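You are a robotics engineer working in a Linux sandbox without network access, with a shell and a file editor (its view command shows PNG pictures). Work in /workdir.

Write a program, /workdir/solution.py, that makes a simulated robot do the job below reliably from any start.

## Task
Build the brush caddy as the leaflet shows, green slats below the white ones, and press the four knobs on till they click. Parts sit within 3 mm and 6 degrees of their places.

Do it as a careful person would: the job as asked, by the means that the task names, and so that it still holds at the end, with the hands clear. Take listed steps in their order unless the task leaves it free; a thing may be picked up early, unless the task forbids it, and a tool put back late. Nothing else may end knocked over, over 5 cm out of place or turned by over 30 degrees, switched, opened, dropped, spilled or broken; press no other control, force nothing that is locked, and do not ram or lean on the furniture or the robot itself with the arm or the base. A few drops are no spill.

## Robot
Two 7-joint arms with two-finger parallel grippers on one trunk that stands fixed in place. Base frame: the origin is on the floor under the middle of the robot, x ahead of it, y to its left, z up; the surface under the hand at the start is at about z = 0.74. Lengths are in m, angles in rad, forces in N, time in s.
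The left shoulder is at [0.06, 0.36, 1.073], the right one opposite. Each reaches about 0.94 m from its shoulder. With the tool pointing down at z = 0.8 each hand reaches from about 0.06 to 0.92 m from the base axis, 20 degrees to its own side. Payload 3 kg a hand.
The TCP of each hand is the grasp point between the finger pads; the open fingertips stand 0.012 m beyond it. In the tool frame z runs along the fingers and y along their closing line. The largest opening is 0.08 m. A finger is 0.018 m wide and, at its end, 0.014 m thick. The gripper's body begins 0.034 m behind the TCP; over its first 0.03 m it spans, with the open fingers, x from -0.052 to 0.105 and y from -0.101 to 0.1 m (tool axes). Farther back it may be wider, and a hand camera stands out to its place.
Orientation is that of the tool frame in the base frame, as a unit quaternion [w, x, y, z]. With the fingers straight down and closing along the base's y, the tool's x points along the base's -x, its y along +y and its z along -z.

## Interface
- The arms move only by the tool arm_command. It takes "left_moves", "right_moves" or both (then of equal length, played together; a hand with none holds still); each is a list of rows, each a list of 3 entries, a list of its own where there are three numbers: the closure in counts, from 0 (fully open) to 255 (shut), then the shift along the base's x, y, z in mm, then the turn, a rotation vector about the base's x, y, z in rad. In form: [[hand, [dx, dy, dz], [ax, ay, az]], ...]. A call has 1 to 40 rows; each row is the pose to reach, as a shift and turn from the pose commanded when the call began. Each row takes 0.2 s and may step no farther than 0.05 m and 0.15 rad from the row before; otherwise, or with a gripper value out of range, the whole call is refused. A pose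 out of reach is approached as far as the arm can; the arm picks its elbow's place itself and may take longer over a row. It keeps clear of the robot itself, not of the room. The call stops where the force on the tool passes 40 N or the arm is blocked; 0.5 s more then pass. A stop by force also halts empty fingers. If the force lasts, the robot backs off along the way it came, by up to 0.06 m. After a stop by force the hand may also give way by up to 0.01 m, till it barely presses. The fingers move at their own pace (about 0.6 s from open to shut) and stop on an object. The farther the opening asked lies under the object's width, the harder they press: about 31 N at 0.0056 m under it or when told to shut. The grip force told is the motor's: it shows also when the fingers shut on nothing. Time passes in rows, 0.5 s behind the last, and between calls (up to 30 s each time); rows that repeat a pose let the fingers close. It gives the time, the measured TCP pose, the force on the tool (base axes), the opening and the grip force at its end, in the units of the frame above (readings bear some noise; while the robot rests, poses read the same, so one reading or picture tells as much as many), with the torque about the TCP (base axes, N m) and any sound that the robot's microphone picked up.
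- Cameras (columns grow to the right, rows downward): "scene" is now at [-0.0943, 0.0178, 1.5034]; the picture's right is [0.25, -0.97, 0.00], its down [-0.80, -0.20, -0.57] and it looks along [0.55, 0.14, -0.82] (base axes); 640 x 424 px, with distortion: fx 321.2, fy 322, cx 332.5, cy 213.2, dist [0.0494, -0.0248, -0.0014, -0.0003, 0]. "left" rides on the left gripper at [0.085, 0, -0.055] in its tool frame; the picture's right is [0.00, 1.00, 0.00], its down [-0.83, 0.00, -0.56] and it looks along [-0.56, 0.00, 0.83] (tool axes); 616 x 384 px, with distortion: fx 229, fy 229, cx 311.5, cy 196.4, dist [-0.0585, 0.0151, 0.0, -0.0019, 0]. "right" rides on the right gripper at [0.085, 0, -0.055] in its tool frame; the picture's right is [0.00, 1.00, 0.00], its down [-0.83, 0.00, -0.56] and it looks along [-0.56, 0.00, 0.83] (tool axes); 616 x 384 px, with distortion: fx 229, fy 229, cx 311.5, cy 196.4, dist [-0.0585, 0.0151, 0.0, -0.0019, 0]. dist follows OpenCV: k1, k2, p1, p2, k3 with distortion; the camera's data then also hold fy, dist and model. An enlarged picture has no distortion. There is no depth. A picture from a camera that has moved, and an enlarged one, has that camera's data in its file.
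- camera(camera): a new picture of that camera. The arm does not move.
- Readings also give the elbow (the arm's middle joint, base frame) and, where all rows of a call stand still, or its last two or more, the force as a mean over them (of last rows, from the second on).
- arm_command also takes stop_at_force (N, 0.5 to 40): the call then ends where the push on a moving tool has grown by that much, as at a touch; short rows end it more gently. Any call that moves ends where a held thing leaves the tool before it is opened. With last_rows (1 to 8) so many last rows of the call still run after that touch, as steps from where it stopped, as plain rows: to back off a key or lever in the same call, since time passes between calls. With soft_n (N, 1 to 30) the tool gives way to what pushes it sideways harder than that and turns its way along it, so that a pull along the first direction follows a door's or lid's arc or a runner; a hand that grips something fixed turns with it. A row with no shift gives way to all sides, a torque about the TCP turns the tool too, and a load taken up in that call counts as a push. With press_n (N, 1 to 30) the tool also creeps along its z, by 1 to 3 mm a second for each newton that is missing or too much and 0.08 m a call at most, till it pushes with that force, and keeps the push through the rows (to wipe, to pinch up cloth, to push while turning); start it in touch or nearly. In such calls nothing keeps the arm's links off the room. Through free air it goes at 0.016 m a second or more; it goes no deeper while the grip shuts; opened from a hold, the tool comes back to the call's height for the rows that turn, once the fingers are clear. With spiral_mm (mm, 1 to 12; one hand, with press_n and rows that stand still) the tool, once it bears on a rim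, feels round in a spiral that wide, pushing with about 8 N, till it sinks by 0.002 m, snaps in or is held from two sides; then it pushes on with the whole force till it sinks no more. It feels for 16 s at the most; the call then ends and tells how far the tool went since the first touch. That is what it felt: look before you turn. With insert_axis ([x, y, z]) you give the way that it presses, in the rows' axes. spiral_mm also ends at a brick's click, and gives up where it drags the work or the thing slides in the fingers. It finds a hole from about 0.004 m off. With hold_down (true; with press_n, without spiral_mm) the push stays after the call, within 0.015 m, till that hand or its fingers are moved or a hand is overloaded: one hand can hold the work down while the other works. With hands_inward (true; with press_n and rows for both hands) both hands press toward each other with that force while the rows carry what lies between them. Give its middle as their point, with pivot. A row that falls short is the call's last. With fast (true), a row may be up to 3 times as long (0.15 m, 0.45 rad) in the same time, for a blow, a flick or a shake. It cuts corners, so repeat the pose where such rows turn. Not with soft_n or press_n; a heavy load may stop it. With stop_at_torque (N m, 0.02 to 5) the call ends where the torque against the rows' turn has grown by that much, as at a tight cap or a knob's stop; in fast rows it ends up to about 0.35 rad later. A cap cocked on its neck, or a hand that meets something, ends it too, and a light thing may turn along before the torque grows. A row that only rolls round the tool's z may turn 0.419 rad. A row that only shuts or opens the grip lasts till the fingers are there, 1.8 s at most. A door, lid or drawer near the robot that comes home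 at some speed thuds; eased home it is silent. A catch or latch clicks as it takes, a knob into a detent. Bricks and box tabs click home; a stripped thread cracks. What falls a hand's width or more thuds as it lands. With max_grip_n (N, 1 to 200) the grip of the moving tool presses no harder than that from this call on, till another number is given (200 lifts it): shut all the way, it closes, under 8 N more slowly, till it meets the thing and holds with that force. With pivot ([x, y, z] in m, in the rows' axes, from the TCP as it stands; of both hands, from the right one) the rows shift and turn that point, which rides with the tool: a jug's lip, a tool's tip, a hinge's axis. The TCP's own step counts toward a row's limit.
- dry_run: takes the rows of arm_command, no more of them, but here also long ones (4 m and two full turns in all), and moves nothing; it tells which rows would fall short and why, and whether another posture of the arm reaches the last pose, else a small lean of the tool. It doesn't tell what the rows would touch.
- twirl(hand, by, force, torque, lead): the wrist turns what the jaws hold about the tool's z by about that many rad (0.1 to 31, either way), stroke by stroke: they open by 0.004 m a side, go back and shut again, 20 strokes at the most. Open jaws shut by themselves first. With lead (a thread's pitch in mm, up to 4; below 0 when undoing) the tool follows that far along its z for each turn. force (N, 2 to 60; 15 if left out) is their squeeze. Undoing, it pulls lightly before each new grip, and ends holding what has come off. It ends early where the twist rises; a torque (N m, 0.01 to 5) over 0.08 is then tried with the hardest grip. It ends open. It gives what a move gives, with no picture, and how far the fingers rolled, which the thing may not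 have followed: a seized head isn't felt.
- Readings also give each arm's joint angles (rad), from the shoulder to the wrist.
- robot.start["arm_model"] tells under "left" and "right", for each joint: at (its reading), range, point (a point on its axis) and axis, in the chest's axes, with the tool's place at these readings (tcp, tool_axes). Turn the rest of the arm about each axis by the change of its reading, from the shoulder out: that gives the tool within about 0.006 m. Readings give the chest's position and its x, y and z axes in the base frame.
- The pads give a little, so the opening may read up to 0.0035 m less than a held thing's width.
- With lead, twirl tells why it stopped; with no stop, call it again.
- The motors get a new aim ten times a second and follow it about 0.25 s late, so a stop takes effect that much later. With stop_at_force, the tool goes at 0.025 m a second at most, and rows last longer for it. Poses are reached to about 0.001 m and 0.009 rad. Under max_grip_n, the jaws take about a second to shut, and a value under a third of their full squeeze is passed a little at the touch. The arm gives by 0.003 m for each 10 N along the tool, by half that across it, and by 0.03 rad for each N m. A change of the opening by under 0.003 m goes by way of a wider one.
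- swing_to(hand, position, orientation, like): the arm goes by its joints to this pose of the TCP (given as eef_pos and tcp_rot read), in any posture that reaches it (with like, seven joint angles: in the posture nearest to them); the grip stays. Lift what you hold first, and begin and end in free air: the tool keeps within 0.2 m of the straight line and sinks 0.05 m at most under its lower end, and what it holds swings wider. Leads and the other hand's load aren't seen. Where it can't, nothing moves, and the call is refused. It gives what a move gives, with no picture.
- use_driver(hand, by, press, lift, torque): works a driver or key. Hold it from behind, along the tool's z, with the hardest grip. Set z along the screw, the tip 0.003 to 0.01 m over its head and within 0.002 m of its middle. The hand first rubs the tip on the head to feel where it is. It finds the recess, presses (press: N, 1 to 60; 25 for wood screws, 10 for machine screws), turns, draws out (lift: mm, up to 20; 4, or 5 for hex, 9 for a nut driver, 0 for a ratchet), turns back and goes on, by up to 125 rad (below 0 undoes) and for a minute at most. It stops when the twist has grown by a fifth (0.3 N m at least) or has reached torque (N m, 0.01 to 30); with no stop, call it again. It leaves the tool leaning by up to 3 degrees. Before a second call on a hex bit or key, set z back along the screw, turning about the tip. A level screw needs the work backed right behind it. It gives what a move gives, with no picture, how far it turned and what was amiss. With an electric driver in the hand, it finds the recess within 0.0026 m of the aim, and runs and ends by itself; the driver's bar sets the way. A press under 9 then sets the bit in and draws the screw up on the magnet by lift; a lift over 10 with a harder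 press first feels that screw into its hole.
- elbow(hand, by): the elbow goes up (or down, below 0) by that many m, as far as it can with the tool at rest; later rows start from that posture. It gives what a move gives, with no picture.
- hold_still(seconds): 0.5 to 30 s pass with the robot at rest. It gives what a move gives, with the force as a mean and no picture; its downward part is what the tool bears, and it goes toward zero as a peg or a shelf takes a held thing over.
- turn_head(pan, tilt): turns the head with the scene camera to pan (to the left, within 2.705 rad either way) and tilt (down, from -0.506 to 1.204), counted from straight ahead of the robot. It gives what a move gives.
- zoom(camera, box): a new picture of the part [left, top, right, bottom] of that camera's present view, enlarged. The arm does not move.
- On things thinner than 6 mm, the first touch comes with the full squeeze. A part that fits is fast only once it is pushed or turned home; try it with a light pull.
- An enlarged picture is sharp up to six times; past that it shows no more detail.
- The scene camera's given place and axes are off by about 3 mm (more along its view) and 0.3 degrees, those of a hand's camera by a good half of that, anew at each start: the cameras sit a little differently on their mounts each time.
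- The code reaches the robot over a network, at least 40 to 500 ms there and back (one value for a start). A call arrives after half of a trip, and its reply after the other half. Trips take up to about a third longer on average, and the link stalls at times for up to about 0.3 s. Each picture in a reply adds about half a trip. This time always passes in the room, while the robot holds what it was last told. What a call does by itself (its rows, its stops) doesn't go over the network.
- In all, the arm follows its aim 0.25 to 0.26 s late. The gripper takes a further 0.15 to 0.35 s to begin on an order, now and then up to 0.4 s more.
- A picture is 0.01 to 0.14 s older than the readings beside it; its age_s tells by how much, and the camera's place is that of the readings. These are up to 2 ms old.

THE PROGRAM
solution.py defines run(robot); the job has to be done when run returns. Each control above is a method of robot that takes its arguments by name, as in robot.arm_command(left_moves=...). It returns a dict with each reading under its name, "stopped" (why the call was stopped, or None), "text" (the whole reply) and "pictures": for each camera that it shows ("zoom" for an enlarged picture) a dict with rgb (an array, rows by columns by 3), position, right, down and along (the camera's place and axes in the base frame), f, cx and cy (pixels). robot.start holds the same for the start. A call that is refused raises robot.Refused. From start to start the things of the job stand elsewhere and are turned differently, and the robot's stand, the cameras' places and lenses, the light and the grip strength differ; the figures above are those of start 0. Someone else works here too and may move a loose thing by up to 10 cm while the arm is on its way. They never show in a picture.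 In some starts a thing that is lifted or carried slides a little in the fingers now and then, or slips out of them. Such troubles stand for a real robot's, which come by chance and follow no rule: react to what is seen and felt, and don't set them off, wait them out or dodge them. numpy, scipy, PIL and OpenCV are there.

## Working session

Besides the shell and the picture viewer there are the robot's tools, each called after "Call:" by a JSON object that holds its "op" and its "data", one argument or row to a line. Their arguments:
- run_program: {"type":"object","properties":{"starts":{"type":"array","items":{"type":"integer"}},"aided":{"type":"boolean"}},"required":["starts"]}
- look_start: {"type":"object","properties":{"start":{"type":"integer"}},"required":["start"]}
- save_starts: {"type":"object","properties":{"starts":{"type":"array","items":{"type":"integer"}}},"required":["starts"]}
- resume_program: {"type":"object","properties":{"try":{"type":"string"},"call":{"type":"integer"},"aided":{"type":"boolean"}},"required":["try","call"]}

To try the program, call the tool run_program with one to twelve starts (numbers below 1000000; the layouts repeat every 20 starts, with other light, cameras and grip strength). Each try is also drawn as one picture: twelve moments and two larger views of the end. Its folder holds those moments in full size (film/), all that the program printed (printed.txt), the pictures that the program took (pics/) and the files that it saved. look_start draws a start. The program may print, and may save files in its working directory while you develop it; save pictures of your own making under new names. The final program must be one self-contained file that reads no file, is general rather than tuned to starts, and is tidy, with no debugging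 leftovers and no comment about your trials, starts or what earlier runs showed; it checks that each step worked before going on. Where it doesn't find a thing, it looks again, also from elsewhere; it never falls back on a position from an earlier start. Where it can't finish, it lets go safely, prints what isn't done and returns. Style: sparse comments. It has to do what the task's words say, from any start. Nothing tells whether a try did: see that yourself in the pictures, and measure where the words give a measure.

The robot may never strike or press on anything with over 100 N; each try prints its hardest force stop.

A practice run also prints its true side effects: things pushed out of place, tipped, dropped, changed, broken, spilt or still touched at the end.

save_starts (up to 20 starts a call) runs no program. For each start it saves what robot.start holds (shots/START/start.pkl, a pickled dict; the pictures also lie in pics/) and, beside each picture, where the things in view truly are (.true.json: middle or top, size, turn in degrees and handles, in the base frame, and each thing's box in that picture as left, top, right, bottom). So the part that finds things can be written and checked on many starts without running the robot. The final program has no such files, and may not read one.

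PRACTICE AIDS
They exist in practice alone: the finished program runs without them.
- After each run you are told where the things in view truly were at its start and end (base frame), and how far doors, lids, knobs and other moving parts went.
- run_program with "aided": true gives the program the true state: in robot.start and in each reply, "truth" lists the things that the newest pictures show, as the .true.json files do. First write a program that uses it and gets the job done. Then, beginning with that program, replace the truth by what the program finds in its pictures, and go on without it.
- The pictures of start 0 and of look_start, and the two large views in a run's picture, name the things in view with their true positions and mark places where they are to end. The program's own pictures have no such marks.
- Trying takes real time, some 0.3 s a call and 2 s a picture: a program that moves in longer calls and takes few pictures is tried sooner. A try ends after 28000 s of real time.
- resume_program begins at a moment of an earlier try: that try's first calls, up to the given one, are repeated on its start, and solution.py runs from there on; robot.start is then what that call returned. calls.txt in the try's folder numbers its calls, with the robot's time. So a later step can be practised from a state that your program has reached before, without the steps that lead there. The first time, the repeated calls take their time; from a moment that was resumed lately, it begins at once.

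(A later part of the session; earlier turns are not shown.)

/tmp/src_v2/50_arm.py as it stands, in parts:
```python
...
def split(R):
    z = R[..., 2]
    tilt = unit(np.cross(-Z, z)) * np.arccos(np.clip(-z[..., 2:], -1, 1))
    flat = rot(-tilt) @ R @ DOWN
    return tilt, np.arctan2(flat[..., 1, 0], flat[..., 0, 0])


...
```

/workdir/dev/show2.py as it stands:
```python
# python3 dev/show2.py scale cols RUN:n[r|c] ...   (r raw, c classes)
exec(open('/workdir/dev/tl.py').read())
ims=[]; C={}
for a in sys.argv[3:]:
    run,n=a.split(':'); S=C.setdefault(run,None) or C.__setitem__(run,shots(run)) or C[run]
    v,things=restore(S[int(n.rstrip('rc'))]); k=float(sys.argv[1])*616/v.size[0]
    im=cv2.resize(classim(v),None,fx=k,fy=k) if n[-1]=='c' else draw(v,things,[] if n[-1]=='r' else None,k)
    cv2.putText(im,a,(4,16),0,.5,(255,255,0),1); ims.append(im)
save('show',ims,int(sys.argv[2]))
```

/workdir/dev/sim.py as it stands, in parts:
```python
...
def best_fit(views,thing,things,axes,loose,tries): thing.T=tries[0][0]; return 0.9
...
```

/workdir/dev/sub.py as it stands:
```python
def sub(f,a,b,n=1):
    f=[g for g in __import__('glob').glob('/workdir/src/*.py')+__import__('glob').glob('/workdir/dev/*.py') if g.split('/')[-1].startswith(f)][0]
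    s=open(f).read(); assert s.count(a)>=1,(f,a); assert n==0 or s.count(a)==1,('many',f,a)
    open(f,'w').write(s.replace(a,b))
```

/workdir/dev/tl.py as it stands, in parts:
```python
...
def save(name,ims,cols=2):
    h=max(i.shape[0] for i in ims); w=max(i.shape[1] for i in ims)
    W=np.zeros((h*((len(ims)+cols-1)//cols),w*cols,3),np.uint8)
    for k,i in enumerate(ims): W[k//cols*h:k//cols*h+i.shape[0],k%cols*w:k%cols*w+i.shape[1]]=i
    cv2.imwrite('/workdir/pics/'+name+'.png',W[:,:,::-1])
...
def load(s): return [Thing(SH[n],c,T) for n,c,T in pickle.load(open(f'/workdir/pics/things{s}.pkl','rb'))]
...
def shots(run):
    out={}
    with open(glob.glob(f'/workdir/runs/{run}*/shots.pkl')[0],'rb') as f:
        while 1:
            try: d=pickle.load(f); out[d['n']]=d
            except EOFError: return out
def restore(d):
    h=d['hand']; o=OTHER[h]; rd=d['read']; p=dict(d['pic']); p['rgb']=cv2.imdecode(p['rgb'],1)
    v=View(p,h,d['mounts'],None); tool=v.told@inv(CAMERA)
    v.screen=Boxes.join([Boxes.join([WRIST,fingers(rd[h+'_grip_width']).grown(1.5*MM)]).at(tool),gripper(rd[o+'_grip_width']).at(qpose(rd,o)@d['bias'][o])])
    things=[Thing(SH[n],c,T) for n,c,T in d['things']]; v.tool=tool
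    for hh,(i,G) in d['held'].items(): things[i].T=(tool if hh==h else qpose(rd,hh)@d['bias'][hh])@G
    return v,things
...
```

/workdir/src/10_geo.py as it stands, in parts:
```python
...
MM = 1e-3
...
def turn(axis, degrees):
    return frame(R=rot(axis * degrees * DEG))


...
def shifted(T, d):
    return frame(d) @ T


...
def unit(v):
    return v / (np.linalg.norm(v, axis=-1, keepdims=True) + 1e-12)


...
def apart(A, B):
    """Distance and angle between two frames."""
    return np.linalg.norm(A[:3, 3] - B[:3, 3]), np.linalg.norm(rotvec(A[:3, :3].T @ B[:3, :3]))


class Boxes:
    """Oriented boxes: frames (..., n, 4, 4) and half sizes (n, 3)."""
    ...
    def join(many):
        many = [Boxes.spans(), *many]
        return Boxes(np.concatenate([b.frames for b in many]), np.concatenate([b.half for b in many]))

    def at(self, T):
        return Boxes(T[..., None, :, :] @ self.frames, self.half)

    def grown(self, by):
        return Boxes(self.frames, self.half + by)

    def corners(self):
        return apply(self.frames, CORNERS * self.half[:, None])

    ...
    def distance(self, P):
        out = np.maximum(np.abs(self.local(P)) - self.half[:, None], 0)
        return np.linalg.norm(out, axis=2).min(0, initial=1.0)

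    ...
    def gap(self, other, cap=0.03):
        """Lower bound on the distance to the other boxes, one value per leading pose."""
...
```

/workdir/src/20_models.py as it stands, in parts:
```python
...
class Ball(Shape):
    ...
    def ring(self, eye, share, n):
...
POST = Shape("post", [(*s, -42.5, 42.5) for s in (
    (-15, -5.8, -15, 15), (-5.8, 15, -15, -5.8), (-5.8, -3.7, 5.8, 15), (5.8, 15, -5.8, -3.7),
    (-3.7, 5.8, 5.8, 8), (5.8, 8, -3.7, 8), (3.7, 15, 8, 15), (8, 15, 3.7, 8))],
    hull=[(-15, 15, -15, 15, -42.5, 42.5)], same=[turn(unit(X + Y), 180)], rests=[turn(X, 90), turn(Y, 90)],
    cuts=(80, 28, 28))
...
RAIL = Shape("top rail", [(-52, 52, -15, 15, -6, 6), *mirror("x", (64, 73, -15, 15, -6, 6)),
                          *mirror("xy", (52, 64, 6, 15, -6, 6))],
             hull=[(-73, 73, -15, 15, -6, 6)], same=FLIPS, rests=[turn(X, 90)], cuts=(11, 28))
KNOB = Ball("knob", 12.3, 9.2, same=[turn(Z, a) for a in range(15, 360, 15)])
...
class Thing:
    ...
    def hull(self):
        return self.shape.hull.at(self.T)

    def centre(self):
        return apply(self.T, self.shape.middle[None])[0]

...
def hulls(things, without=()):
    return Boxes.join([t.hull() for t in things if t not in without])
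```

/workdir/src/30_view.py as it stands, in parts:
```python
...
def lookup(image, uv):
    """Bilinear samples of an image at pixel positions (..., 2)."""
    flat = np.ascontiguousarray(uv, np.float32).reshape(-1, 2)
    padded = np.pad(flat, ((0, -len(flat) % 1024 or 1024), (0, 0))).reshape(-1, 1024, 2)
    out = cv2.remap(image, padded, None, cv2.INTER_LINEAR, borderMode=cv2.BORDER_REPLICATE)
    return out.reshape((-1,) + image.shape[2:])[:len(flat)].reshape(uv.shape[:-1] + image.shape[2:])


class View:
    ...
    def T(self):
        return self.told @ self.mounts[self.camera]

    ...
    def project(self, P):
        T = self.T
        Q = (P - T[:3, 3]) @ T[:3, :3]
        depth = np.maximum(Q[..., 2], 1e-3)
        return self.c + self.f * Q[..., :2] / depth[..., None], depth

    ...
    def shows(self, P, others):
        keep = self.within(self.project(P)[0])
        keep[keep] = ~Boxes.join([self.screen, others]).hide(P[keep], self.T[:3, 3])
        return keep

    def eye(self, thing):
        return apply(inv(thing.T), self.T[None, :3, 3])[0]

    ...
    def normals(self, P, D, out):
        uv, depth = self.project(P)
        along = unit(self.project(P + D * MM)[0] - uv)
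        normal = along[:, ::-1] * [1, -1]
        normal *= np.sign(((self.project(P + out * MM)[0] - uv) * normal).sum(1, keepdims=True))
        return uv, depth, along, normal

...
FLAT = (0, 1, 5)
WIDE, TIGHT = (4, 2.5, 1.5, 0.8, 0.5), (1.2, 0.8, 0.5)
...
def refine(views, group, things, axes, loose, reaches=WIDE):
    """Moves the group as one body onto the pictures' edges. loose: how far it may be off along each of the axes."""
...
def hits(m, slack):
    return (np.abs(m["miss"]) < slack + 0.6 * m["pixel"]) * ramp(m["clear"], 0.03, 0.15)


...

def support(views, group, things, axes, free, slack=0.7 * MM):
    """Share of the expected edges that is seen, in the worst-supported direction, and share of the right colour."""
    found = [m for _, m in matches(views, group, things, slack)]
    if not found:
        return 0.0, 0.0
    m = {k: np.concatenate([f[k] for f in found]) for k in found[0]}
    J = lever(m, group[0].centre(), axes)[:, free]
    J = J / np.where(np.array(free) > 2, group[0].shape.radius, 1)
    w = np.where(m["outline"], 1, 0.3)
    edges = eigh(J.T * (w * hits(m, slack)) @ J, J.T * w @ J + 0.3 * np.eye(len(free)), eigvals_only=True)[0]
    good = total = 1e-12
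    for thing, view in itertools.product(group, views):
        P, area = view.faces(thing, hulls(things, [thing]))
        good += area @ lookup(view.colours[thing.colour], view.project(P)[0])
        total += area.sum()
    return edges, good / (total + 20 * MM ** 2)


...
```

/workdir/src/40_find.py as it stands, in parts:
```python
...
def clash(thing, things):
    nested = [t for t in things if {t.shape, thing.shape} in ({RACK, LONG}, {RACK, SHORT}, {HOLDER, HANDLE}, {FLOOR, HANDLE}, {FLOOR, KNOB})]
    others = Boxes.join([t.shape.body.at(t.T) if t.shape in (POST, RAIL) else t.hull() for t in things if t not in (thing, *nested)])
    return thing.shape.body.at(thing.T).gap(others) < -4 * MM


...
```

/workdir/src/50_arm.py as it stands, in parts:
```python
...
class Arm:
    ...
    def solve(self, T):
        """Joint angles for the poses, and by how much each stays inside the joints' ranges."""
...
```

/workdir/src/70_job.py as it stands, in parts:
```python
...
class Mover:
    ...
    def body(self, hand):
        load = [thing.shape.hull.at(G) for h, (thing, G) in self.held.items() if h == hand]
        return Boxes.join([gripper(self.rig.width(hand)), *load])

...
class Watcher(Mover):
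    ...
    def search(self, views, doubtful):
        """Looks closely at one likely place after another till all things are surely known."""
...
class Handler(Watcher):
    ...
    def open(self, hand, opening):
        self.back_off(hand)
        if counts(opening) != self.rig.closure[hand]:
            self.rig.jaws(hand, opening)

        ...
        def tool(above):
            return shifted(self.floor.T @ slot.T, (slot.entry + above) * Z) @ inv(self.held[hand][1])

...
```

View /workdir/pics/show.png

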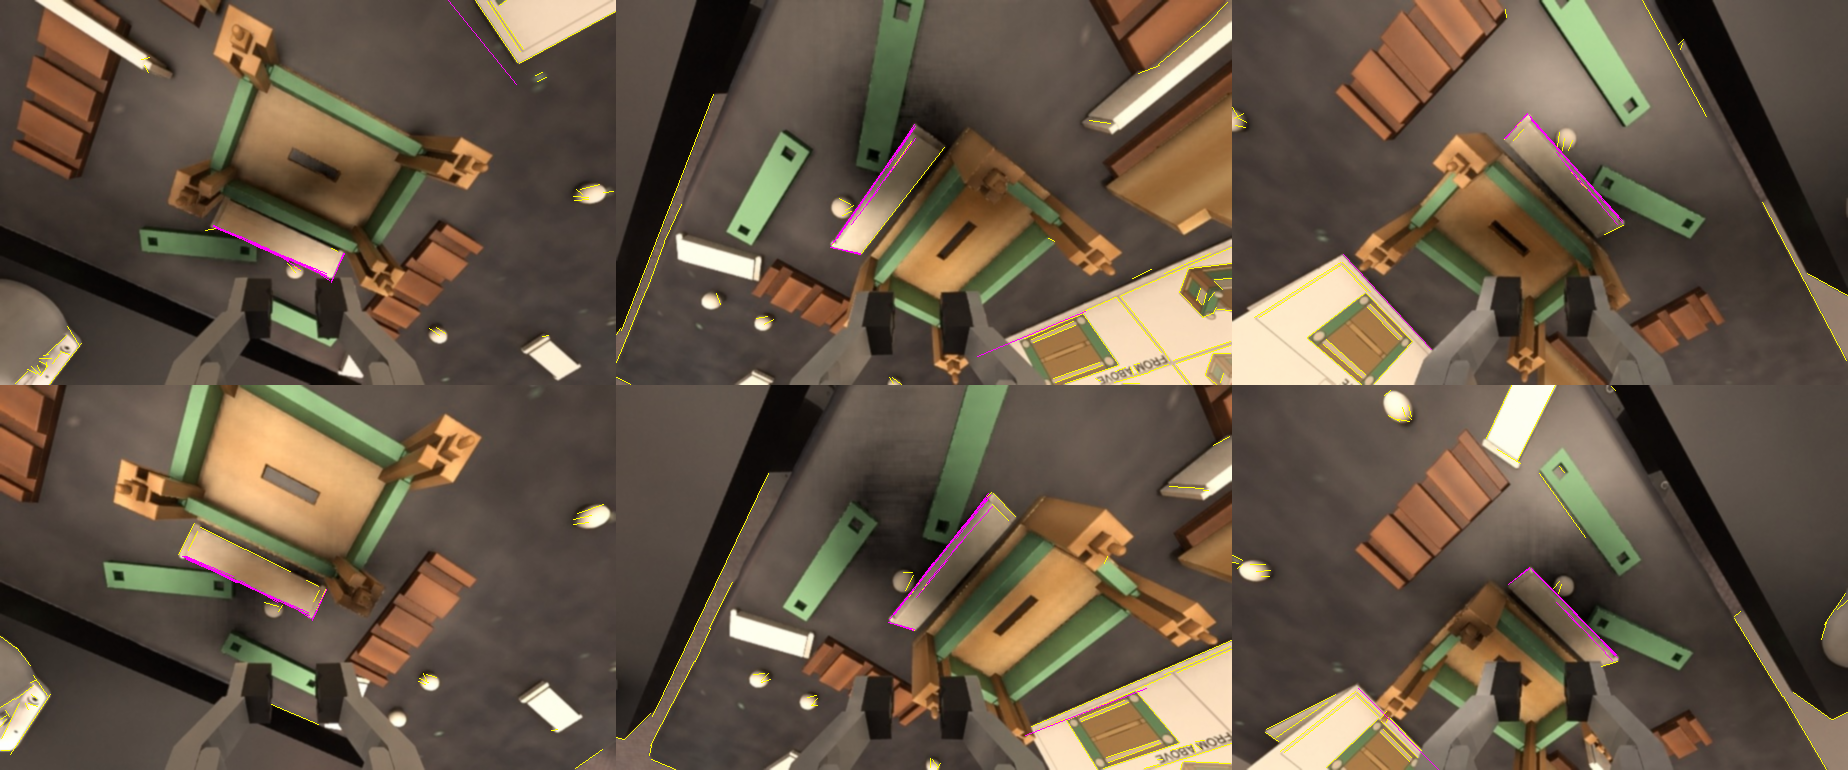

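```bash
cd /workdir && cp -r src /tmp/src_v4 && cat > /tmp/e.py <<'E'
exec(open('/workdir/dev/sub.py').read())
sub('30','''def support(views, group, things, axes, free, slack=0.7 * MM):
    """Share of the expected edges that is seen, in the worst-supported direction, and share of the right colour."""''',
'''def support(views, group, things, axes, free, slack=0.7 * MM, unseen=0):
    """Share of the expected edges that is seen, in the worst-supported direction, and share of the right colour.
    unseen: the share to assume for a direction about which the views tell nothing."""''')
sub('30','''    edges = eigh(J.T * (w * hits(m, slack)) @ J, J.T * w @ J + 0.3 * np.eye(len(free)), eigvals_only=True)[0]
''','''    prior = 0.3 * np.eye(len(free))
    edges = eigh(J.T * (w * hits(m, slack)) @ J + unseen * prior, J.T * w @ J + prior, eigvals_only=True)[0]
''')
sub('30','''        good += area @ lookup(view.colours[thing.colour], view.project(P)[0])
''','''        own, grey = (lookup(view.colours[c], view.project(P)[0]) for c in (thing.colour, "shade"))
        good += area @ np.maximum(own, 0.55 * grey * (thing.colour == "white"))  # in a shadow white looks grey
''')
sub('40','''    others = Boxes.join([t.shape.body.at(t.T) if t.shape in (POST, RAIL) else t.hull() for t in things if t not in (thing, *nested)])
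    return thing.shape.body.at(thing.T).gap(others) < -4 * MM
''','''    cores = [t.shape.body.at(t.T) if t.shape in (POST, RAIL) else t.hull().grown(-3 * MM * (t.shape is KNOB))
             for t in things if t not in (thing, *nested)]
    return thing.shape.body.at(thing.T).grown(-2 * MM * (thing.shape is KNOB)).gap(Boxes.join(cores)) < -4 * MM
''')
E
python3 /tmp/e.py; cat dev/t9.py | head -30; cat > dev/t22.py <<'E'
# spot statistics on logged pictures
exec(open('/workdir/dev/tl.py').read())
import re
rng=np.random.default_rng(0); out=[]
def spot(v,thing,things):
    views,start=[v],thing.T
    loose = np.array([0.005, 0.005, 0, 0, 0, 0.2 * (thing.shape is not KNOB)])
    tries = [(start, TIGHT, 0)] + [(start @ turn(Z, yaw), WIDE, 0.02) for yaw in range(0, 360, 90 if thing.shape is POST else 360)]
    share = best_fit(views, thing, things, np.eye(3), loose, tries)
    e,c=support(views,[thing],things,np.eye(3),(0,1) if thing.shape is KNOB else FLAT,unseen=1)
    return share,e,c
for d in sorted(glob.glob('/workdir/runs/019*')+glob.glob('/workdir/runs/020*'))[int(sys.argv[1])::2]:
    run=d.split('/')[-1]; S=shots(run)
    for l in open(d+'/log.txt'):
        m=re.search(r' p(\d+) +spot ([a-z ]+) ([\d.]+) ([\d.]+)',l)
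        if not m: continue
        n=int(m[1]); v,things=restore(S[n])
        t=min((t for t in things if str(t)==m[2]),key=lambda t:t.hull().distance(v.tool[None,:3,3])[0])
        T0=t.T; r=spot(v,t,things); T1=t.T; h=v.tool[2,3]-t.hull().corners()[...,2].max()
        a=rng.uniform(0,7); far=rng.choice([4,8,15,30,60])*MM
        dirn=np.array([np.cos(a),np.sin(a),0]) if rng.random()<.5 or t.shape in(POST,KNOB) else T1[:3,0]*rng.choice([-1,1])
        t.T=shifted(T1,dirn*far); r2=spot(v,t,things)
        out.append((run[-3:],n,m[2],h,r,far,apart(t.T,T1)[0],r2))
pickle.dump(out,open(f'/tmp/spot{sys.argv[1]}.pkl','wb'))
E
export OMP_NUM_THREADS=1; (python3 dev/t22.py 0 & python3 dev/t22.py 1; wait); cat > /tmp/q.py <<'E'
import pickle,numpy as np
np.set_printoptions(precision=2,suppress=True)
O=pickle.load(open('/tmp/spot0.pkl','rb'))+pickle.load(open('/tmp/spot1.pkl','rb')); print(len(O))
for k in range(3):
    print('worst by',k)
    for o in sorted(O,key=lambda o:o[4][k])[:9]: print('  ',o[:3],round(o[3],3),np.array(o[4]))
W=[o for o in O if o[6]>0.002 and o[3]>0.015]; print('wrong fits at hover',len(W),'of',sum(o[3]>0.015 for o in O))
for o in sorted(W,key=lambda o:-min(o[7][1]*2,o[7][0]))[:16]: print('  ',o[:3],round(o[3],3),o[5],round(o[6],4),np.array(o[7]),np.array(o[4]))
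E
python3 /tmp/q.py
```

```text
exec(open('/workdir/dev/tl.py').read())
def rec(s): return pickle.load(open([f for f in sorted(glob.glob(f'runs/0*_start{s}/data.pkl')) if '011_' not in f][-1],'rb'))
if __name__=='__main__':
  for s in map(int,sys.argv[1:]):
    D=rec(s); views,mounts=loadviews(D); th=truththings(D['truth'])
    sv=[v for v in views if v.tag=='survey']
    t0=time.time(); DEBUG.clear(); F=identify(sv,SETTING+PARTS,[])
    o=[]
    for t in F:
        m=[x for x in th if x.shape is t.shape]
        e=min(np.linalg.norm(x.centre()-t.centre()) for x in m)*1000 if m else -1
        if e>4 or getattr(t,'fit',1)<.6: o.append(f"{t.shape.name[:2]}{t.colour[0]}{getattr(t,'fit',0):.2f}"+(f"({e:.0f})" if e>2.5 else ''))
    miss=[x for x in th if not any(t.shape is x.shape and np.linalg.norm(x.centre()-t.centre())<.01 for t in F)]
    print(s,len(F),round(time.time()-t0),' '.join(o),'| MISS',[(x.shape.name,x.centre().round(3).tolist()) for x in miss],'| rej',' '.join(f"{t.shape.name[:2]}{t.fit:.2f}" for t,ok,cl in DEBUG if not ok and not cl and t.fit>.58))
    ims=[]
    for x in miss+[t for t in F if getattr(t,'fit',1)<.45]:
        for v in sorted(sv,key=lambda v:np.linalg.norm(v.told[:3,3]-x.centre()))[:3]:
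            u=v.project(x.centre())[0]
            for im in (draw(v,F),classim(v)): ims.append(cv2.resize(cv2.getRectSubPix(im,(130,130),tuple(map(float,u))),(260,260)))
    if ims: save(f'm{s}',ims,6)
    pickle.dump([(t.shape.name,t.colour,t.T) for t in F],open(f'pics/things{s}.pkl','wb'))
545
worst by 0
   ('104', 52, 'green short slat') 0.049 [0. 0. 0.]
   ('106', 142, 'knob') -0.001 [0. 0. 0.]
   ('112', 127, 'white short slat') 0.049 [0.06 0.05 0.55]
   ('108', 260, 'white long slat') 0.056 [0.22 0.16 0.88]
   ('110', 88, 'white long slat') 0.047 [0.3  0.17 0.79]
   ('108', 224, 'white long slat') -0.008 [0.34 0.33 0.4 ]
   ('108', 236, 'white long slat') 0.038 [0.36 0.1  0.78]
   ('108', 209, 'white long slat') 0.043 [0.36 0.3  0.62]
   ('108', 197, 'white long slat') 0.037 [0.37 0.25 0.7 ]
worst by 1
   ('106', 142, 'knob') -0.001 [0. 0. 0.]
   ('104', 52, 'green short slat') 0.049 [0. 0. 0.]
   ('112', 127, 'white short slat') 0.049 [0.06 0.05 0.55]
   ('108', 236, 'white long slat') 0.038 [0.36 0.1  0.78]
   ('113', 211, 'handle board') 0.038 [0.68 0.15 0.98]
   ('108', 260, 'white long slat') 0.056 [0.22 0.16 0.88]
   ('110', 88, 'white long slat') 0.047 [0.3  0.17 0.79]
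   ('108', 197, 'white long slat') 0.037 [0.37 0.25 0.7 ]
   ('106', 49, 'green long slat') 0.003 [0.81 0.26 0.93]
worst by 2
   ('106', 142, 'knob') -0.001 [0. 0. 0.]
   ('104', 52, 'green short slat') 0.049 [0. 0. 0.]
   ('108', 224, 'white long slat') -0.008 [0.34 0.33 0.4 ]
   ('106', 137, 'knob') -0.007 [0.92 0.98 0.5 ]
   ('113', 238, 'knob') -0.006 [0.77 0.74 0.51]
   ('113', 251, 'knob') -0.006 [0.73 0.68 0.51]
   ('112', 206, 'knob') -0.008 [0.79 0.75 0.51]
   ('109', 256, 'knob') -0.007 [0.71 0.65 0.51]
   ('113', 277, 'knob') -0.006 [0.59 0.56 0.51]
wrong fits at hover 197 of 307
   ('113', 58, 'green long slat') 0.036 0.008 0.0075 [0.76 0.63 0.99] [0.99 1.   0.99]
   ('109', 171, 'handle board') 0.038 0.008 0.0071 [0.76 0.49 0.98] [0.81 0.64 0.98]
   ('103', 40, 'green long slat') 0.037 0.008 0.0074 [0.75 0.62 0.99] [0.98 1.   0.99]
   ('108', 53, 'post') 0.033 0.004 0.0021 [0.74 0.75 0.99] [0.85 0.86 0.99]
   ('103', 103, 'handle board') 0.038 0.008 0.007 [0.7  0.5  0.98] [0.75 0.52 0.98]
   ('109', 62, 'post') 0.035 0.015 0.0192 [0.67 0.39 0.47] [0.97 0.98 0.96]
   ('106', 104, 'handle board') 0.038 0.008 0.0078 [0.67 0.38 0.98] [0.83 0.87 0.98]
   ('109', 134, 'white long slat') 0.064 0.03 0.0212 [0.65 0.42 0.99] [0.7  0.68 0.94]
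   ('113', 100, 'green short slat') 0.046 0.015 0.0023 [0.64 0.37 0.98] [0.86 0.75 0.99]
   ('107', 90, 'white long slat') 0.038 0.008 0.0068 [0.62 0.36 0.74] [0.92 0.89 0.76]
   ('108', 109, 'white long slat') 0.038 0.015 0.0123 [0.61 0.47 0.96] [0.86 0.62 0.93]
   ('109', 143, 'white long slat') 0.033 0.008 0.0081 [0.6  0.35 0.97] [0.98 0.95 0.99]
   ('104', 115, 'white short slat') 0.049 0.015 0.0042 [0.59 0.49 0.96] [0.91 0.67 0.98]
   ('113', 110, 'white long slat') 0.036 0.008 0.007 [0.61 0.29 0.98] [0.93 0.84 0.99]
   ('104', 64, 'green short slat') 0.049 0.015 0.0053 [0.57 0.45 0.92] [0.92 0.66 0.99]
   ('112', 197, 'top rail') 0.056 0.015 0.0109 [0.57 0.28 0.91] [0.8  0.4  0.99]
```

```bash
cd /workdir && python3 dev/show2.py 0.8 2 019_start106:142 020_start113:211 019_start106:49 020_start112:197 && grep -E " p142 " runs/019_start106/log.txt | cut -c1-150
```

```text
 1338.2 c629 p142   spot knob 0.98 0.76 d[-0.1  0.3 -0. ] r[ 0.  0. -0.]
```

View /workdir/pics/show.png

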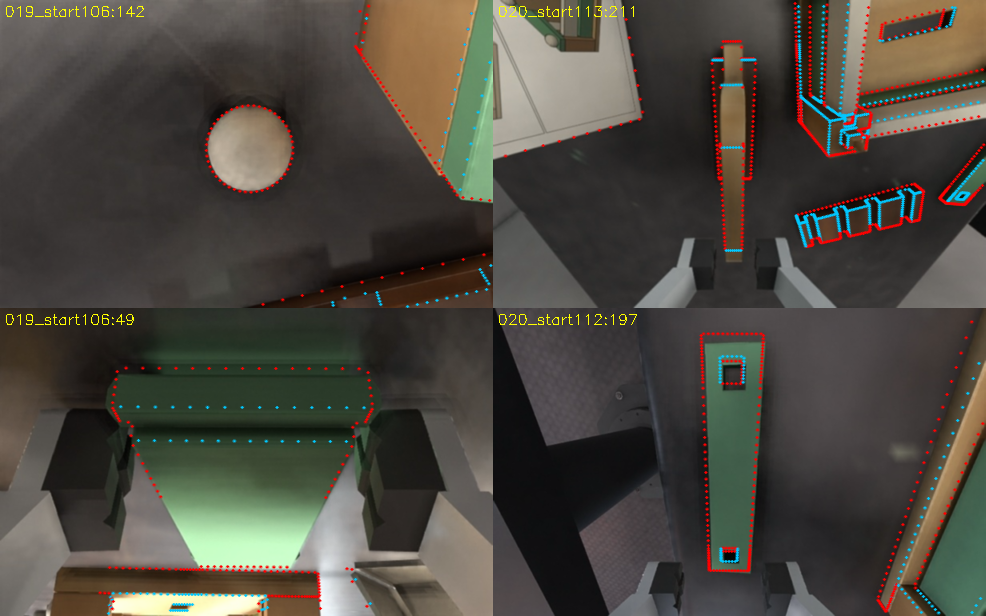

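```bash
cd /workdir && cat > /tmp/q.py <<'E'
exec(open('/workdir/dev/tl.py').read())
S=shots('020_start113'); ims=[]
v,things=restore(S[305]); k=min((t for t in things if t.shape is KNOB),key=lambda t:np.linalg.norm(t.centre()-v.tool[:3,3])); P=k.T[:3,3]; print(P)
for n in (301,302,303,304,305):
    v,_=restore(S[n]); u,d=v.project(P); r=int(0.02*v.f/d)
    im=cv2.resize(cv2.getRectSubPix(np.clip(v.image*1.3,0,255).astype(np.uint8),(2*r,2*r),tuple(map(float,u))),(300,300),interpolation=cv2.INTER_CUBIC); ims.append(im); print(n,v.f/d*MM,unit(v.T[:3,3]-P))
S=shots('020_start109')
for l in open('/workdir/runs/020_start109/log.txt'):
    if 'knob' in l and ('INJECT' in l or 'found' in l): print(l[:150].strip())
save('show',ims,5)
E
python3 /tmp/q.py
```

```text
[0.66 0.05 0.75]
301 0.822319333083064 [ 0.14 -0.39  0.91]
302 0.7608013155962081 [-0.38 -0.53  0.76]
303 0.8493106563444178 [-0.34 -0.    0.94]
304 4.620651158596649 [-0.16  0.6   0.78]
305 5.758692605360149 [-0.19  0.78  0.6 ]
115.9 c64 p18 INJECT knob [0.66 0.04 0.91] hazard 0.00 3 20
170.1 c100 p29   found [array([0.66, 0.04, 0.91])] knob [0.63 0.   0.75] [0. 0. 1.] 0.70;
1654.9 c946 p230   found [array([ 0.48, -0.05,  0.87])] knob [0.63 0.   0.75] [-0.  0.  1.] 0.70; handle board [ 0.48 -0.05  0.84] [-0.05 -1.    0.07
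1955.2 c1114 p267   found [array([ 0.5 , -0.37,  0.75])] knob [ 0.51 -0.37  0.75] [0. 0. 1.] 0.74;
1975.3 c1124 p269 INJECT knob [ 0.58 -0.23  0.85] hazard 0.00 0 7
2027.0 c1159 p280   found [array([ 0.58, -0.23,  0.85])] knob [ 0.58 -0.27  0.75] [-0.  0.  1.] 0.84;
```

View /workdir/pics/show.png

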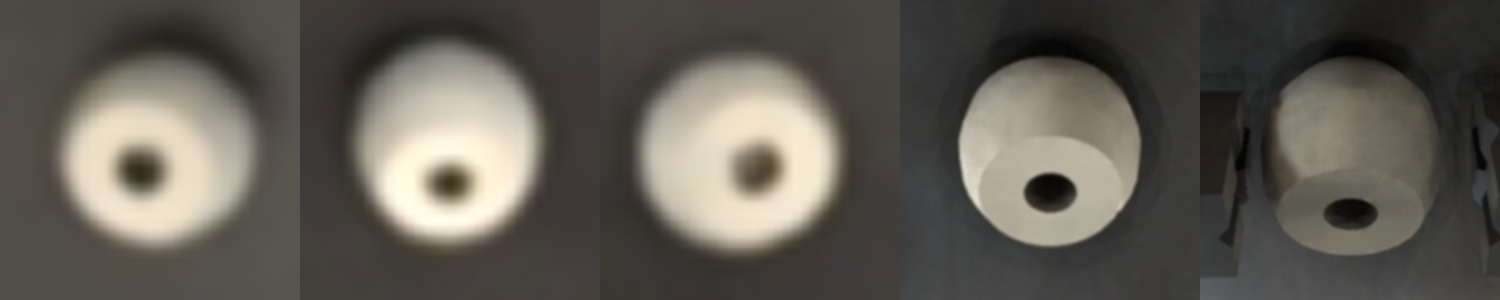

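```bash
cd /workdir && cat > /tmp/q.py <<'E'
exec(open('/workdir/dev/tl.py').read())
np.set_printoptions(precision=4)
S=shots('020_start113'); ims=[]
v,things=restore(S[305]); k=min((t for t in things if t.shape is KNOB),key=lambda t:np.linalg.norm(t.centre()-v.tool[:3,3])); P=k.T[:3,3]; print(P)
A=0;b=0;V=[]
for n,(x,y) in zip((301,302,303,304,305),((139,169),(149,183),(157,167),(150,192),(151,214))):
    v,_=restore(S[n]); u,d=v.project(P); r=int(0.02*v.f/d); V.append(v)
    uv=u+(np.array([x,y])-149.5)*2*r/300; ray=unit(v.T[:3,:3]@np.r_[(uv-v.c)/v.f,1]); M=(np.eye(3)-np.outer(ray,ray))*(v.f/d/1000)**.5; A=A+M; b=b+M@v.T[:3,3]
B=np.linalg.solve(A,b); print('bore',B)
a=np.linspace(0,2*np.pi,60)
for v in V[3:]:
    u,d=v.project(P); r=int(0.018*v.f/d); s=600/(2*r)
    im=cv2.resize(cv2.getRectSubPix(np.clip(v.image*1.6,0,255).astype(np.uint8),(2*r,2*r),tuple(map(float,u))),(600,600),interpolation=cv2.INTER_CUBIC)
    for (R,z),c in zip(((3.1,0),(8.5,0),(12,-9),(11,-15),(7,-20)),((255,0,0),(255,0,0),(0,255,0),(0,255,255),(255,255,0))):
        Q=B+np.column_stack([R*np.cos(a),R*np.sin(a),0*a+z])*MM
        for p in (v.project(Q)[0]-u)*s+299.5: cv2.circle(im,(int(p[0]),int(p[1])),1,c,-1)
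    ims.append(im)
save('show',ims,2)
E
python3 /tmp/q.py; grep -l "held 2" runs/*/log.txt | head -30 | while read f; do grep -H -B3 -A3 "pressed" $f | grep -E "held 2" | head -2 | cut -c1-120; done; grep -n "spot knob" -A22 runs/019_start100/log.txt | grep "held 2" | head -3
```

```text
[0.656  0.0491 0.7522]
bore [0.6561 0.0482 0.7603]
524- 1375.1 c747 p162   held 2 d[ 6.7  0.1 -6.6] r[-0.  0. -0.] 0.49 0.57 
533- 1394.9 c756 p164   held 2 d[ 0.5  0.1 -0.3] r[-0.  0. -0.] 0.91 0.91 
```

View /workdir/pics/show.png

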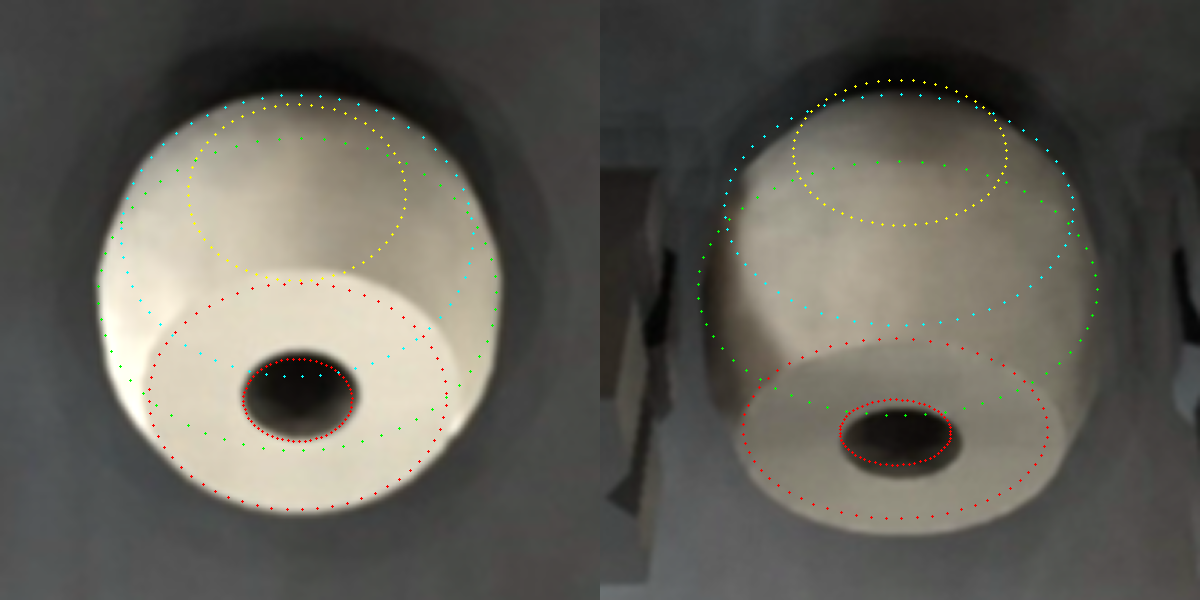

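```bash
cd /workdir && cat > dev/t23.py <<'E'
# fit the knob's profile (support function of a lathe) from close pictures of upright knobs
exec(open('/workdir/dev/tl.py').read())
import re
from scipy.optimize import least_squares
D=[]
for d in sorted(glob.glob('/workdir/runs/019*')+glob.glob('/workdir/runs/020*')):
    run=d.split('/')[-1]; S=shots(run); last=None
    for l in open(d+'/log.txt'):
        m=re.search(r' p(\d+) +spot knob ([\d.]+) ([\d.]+)',l)
        if not m or float(m[3])<0.45: continue
        n=int(m[1]); v,things=restore(S[n])
        t=min((t for t in things if t.shape is KNOB),key=lambda t:np.linalg.norm((t.T-v.tool)[:2,3]))
        if abs(t.T[2,3]-0.7492)>1e-4: continue
        refine([v],[t],things,np.eye(3),np.array([.005,.005,0,0,0,0]))
        eye=v.eye(t); P,Dd,out=KNOB.ring(eye,1,72); P=P+t.T[:3,3]
        uv,depth,along,normal=v.normals(P,Dd,out); sc=(v.f/depth*MM)[:,None]; st=np.arange(-3,2,.05)
        prof=lookup(v.image.mean(2),uv[:,None]+(st*sc)[...,None]*normal[:,None]); g=-np.gradient(ndimage.gaussian_filter1d(prof,3,axis=1),axis=1)
        off=st[g.argmax(1)]; good=(g.max(1)>0.8)&v.shows(P+2*MM*out,hulls(things,[t]))
        D.append((out[good],off[good],unit(eye)))
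print(len(D))
h=lambda prof,o:(np.hypot(o[:,:1],o[:,1:2])*prof[:,0]+o[:,2:]*(prof[:,1]-9.2)).max(1)
el=np.concatenate([np.degrees(np.arcsin(o[:,2])) for o,_,_ in D]); off=np.concatenate([f for _,f,_ in D])
print(' '.join(f'{a}:{12.3+np.median(off[abs(el-a)<3]):.2f}' for a in range(-66,67,6) if (abs(el-a)<3).sum()>10))
pickle.dump(D,open('/tmp/knobD.pkl','wb'))
S=shots('019_start100'); ims=[]
for n in (162,164):
    v,things=restore(S[n]); P=things[list(S[n]['held'].values())[0][0]].T[:3,3]; u,d=v.project(P); r=int(0.03*v.f/d); print(unit(v.T[:3,3]-P))
    ims.append(cv2.resize(cv2.getRectSubPix(np.clip(v.image*1.3,0,255).astype(np.uint8),(2*r,2*r),tuple(map(float,u))),(400,400),interpolation=cv2.INTER_CUBIC))
save('show',ims,2)
E
python3 dev/t23.py
```

```text
45
-66:13.55 -54:13.10 -48:13.25 -42:13.05 -36:12.90 -30:12.67 -24:12.45 -18:12.72 -12:13.22 -6:13.45 0:13.65 6:13.40 12:13.35 18:12.82 24:12.60 30:12.85 36:12.75 42:12.60 48:12.95 54:13.20 66:12.60
[-0.16 -0.97  0.16]
[-0.53 -0.79  0.32]
```

View /workdir/pics/show.png

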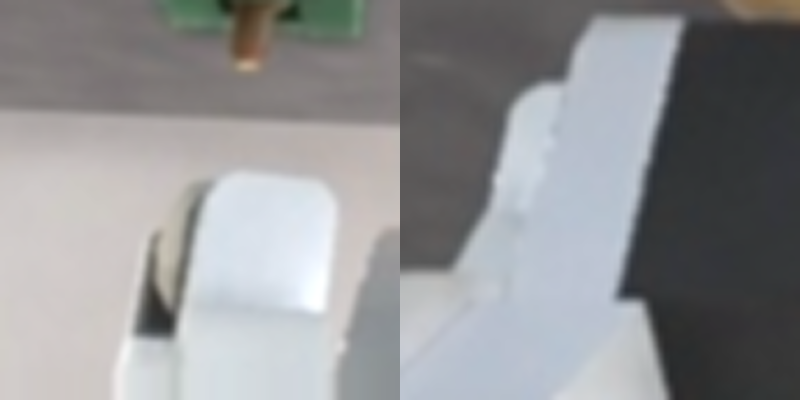

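```bash
cd /workdir && sed -i 's/        eye=v.eye(t); P,Dd/        t.T=frame(t.T[:3,3]); eye=v.eye(t); P,Dd/' dev/t23.py && python3 dev/t23.py | head -2; cat > /tmp/q.py <<'E'
exec(open('/workdir/dev/tl.py').read())
S=shots('019_start102'); ims=[]
import re
for l in open('/workdir/runs/019_start102/log.txt'):
    m=re.search(r' p(\d+) +spot knob',l)
    if m and len(ims)<4:
        v,things=restore(S[int(m[1])]); t=min((t for t in things if t.shape is KNOB),key=lambda t:np.linalg.norm((t.T-v.tool)[:2,3])); P=t.T[:3,3]
        u,d=v.project(P); r=int(0.018*v.f/d); print(unit(v.T[:3,3]-P))
        ims.append(cv2.resize(cv2.getRectSubPix(np.clip(v.image*1.3,0,255).astype(np.uint8),(2*r,2*r),tuple(map(float,u))),(350,350),interpolation=cv2.INTER_CUBIC))
save('show',ims,4)
E
python3 /tmp/q.py
```

```text
45
-66:12.45 -60:12.65 -54:12.90 -48:12.85 -42:12.55 -36:12.45 -30:12.35 -24:12.25 -18:12.05 -12:11.95 -6:12.05 0:12.00 6:11.95 12:12.15 18:12.30 24:12.25 30:12.20 36:12.40 42:12.45 48:12.40 54:12.20 60:12.20 66:12.35
[-0.55  0.29  0.78]
[-0.71  0.39  0.59]
[-0.59 -0.18  0.78]
[-0.77 -0.23  0.59]
```

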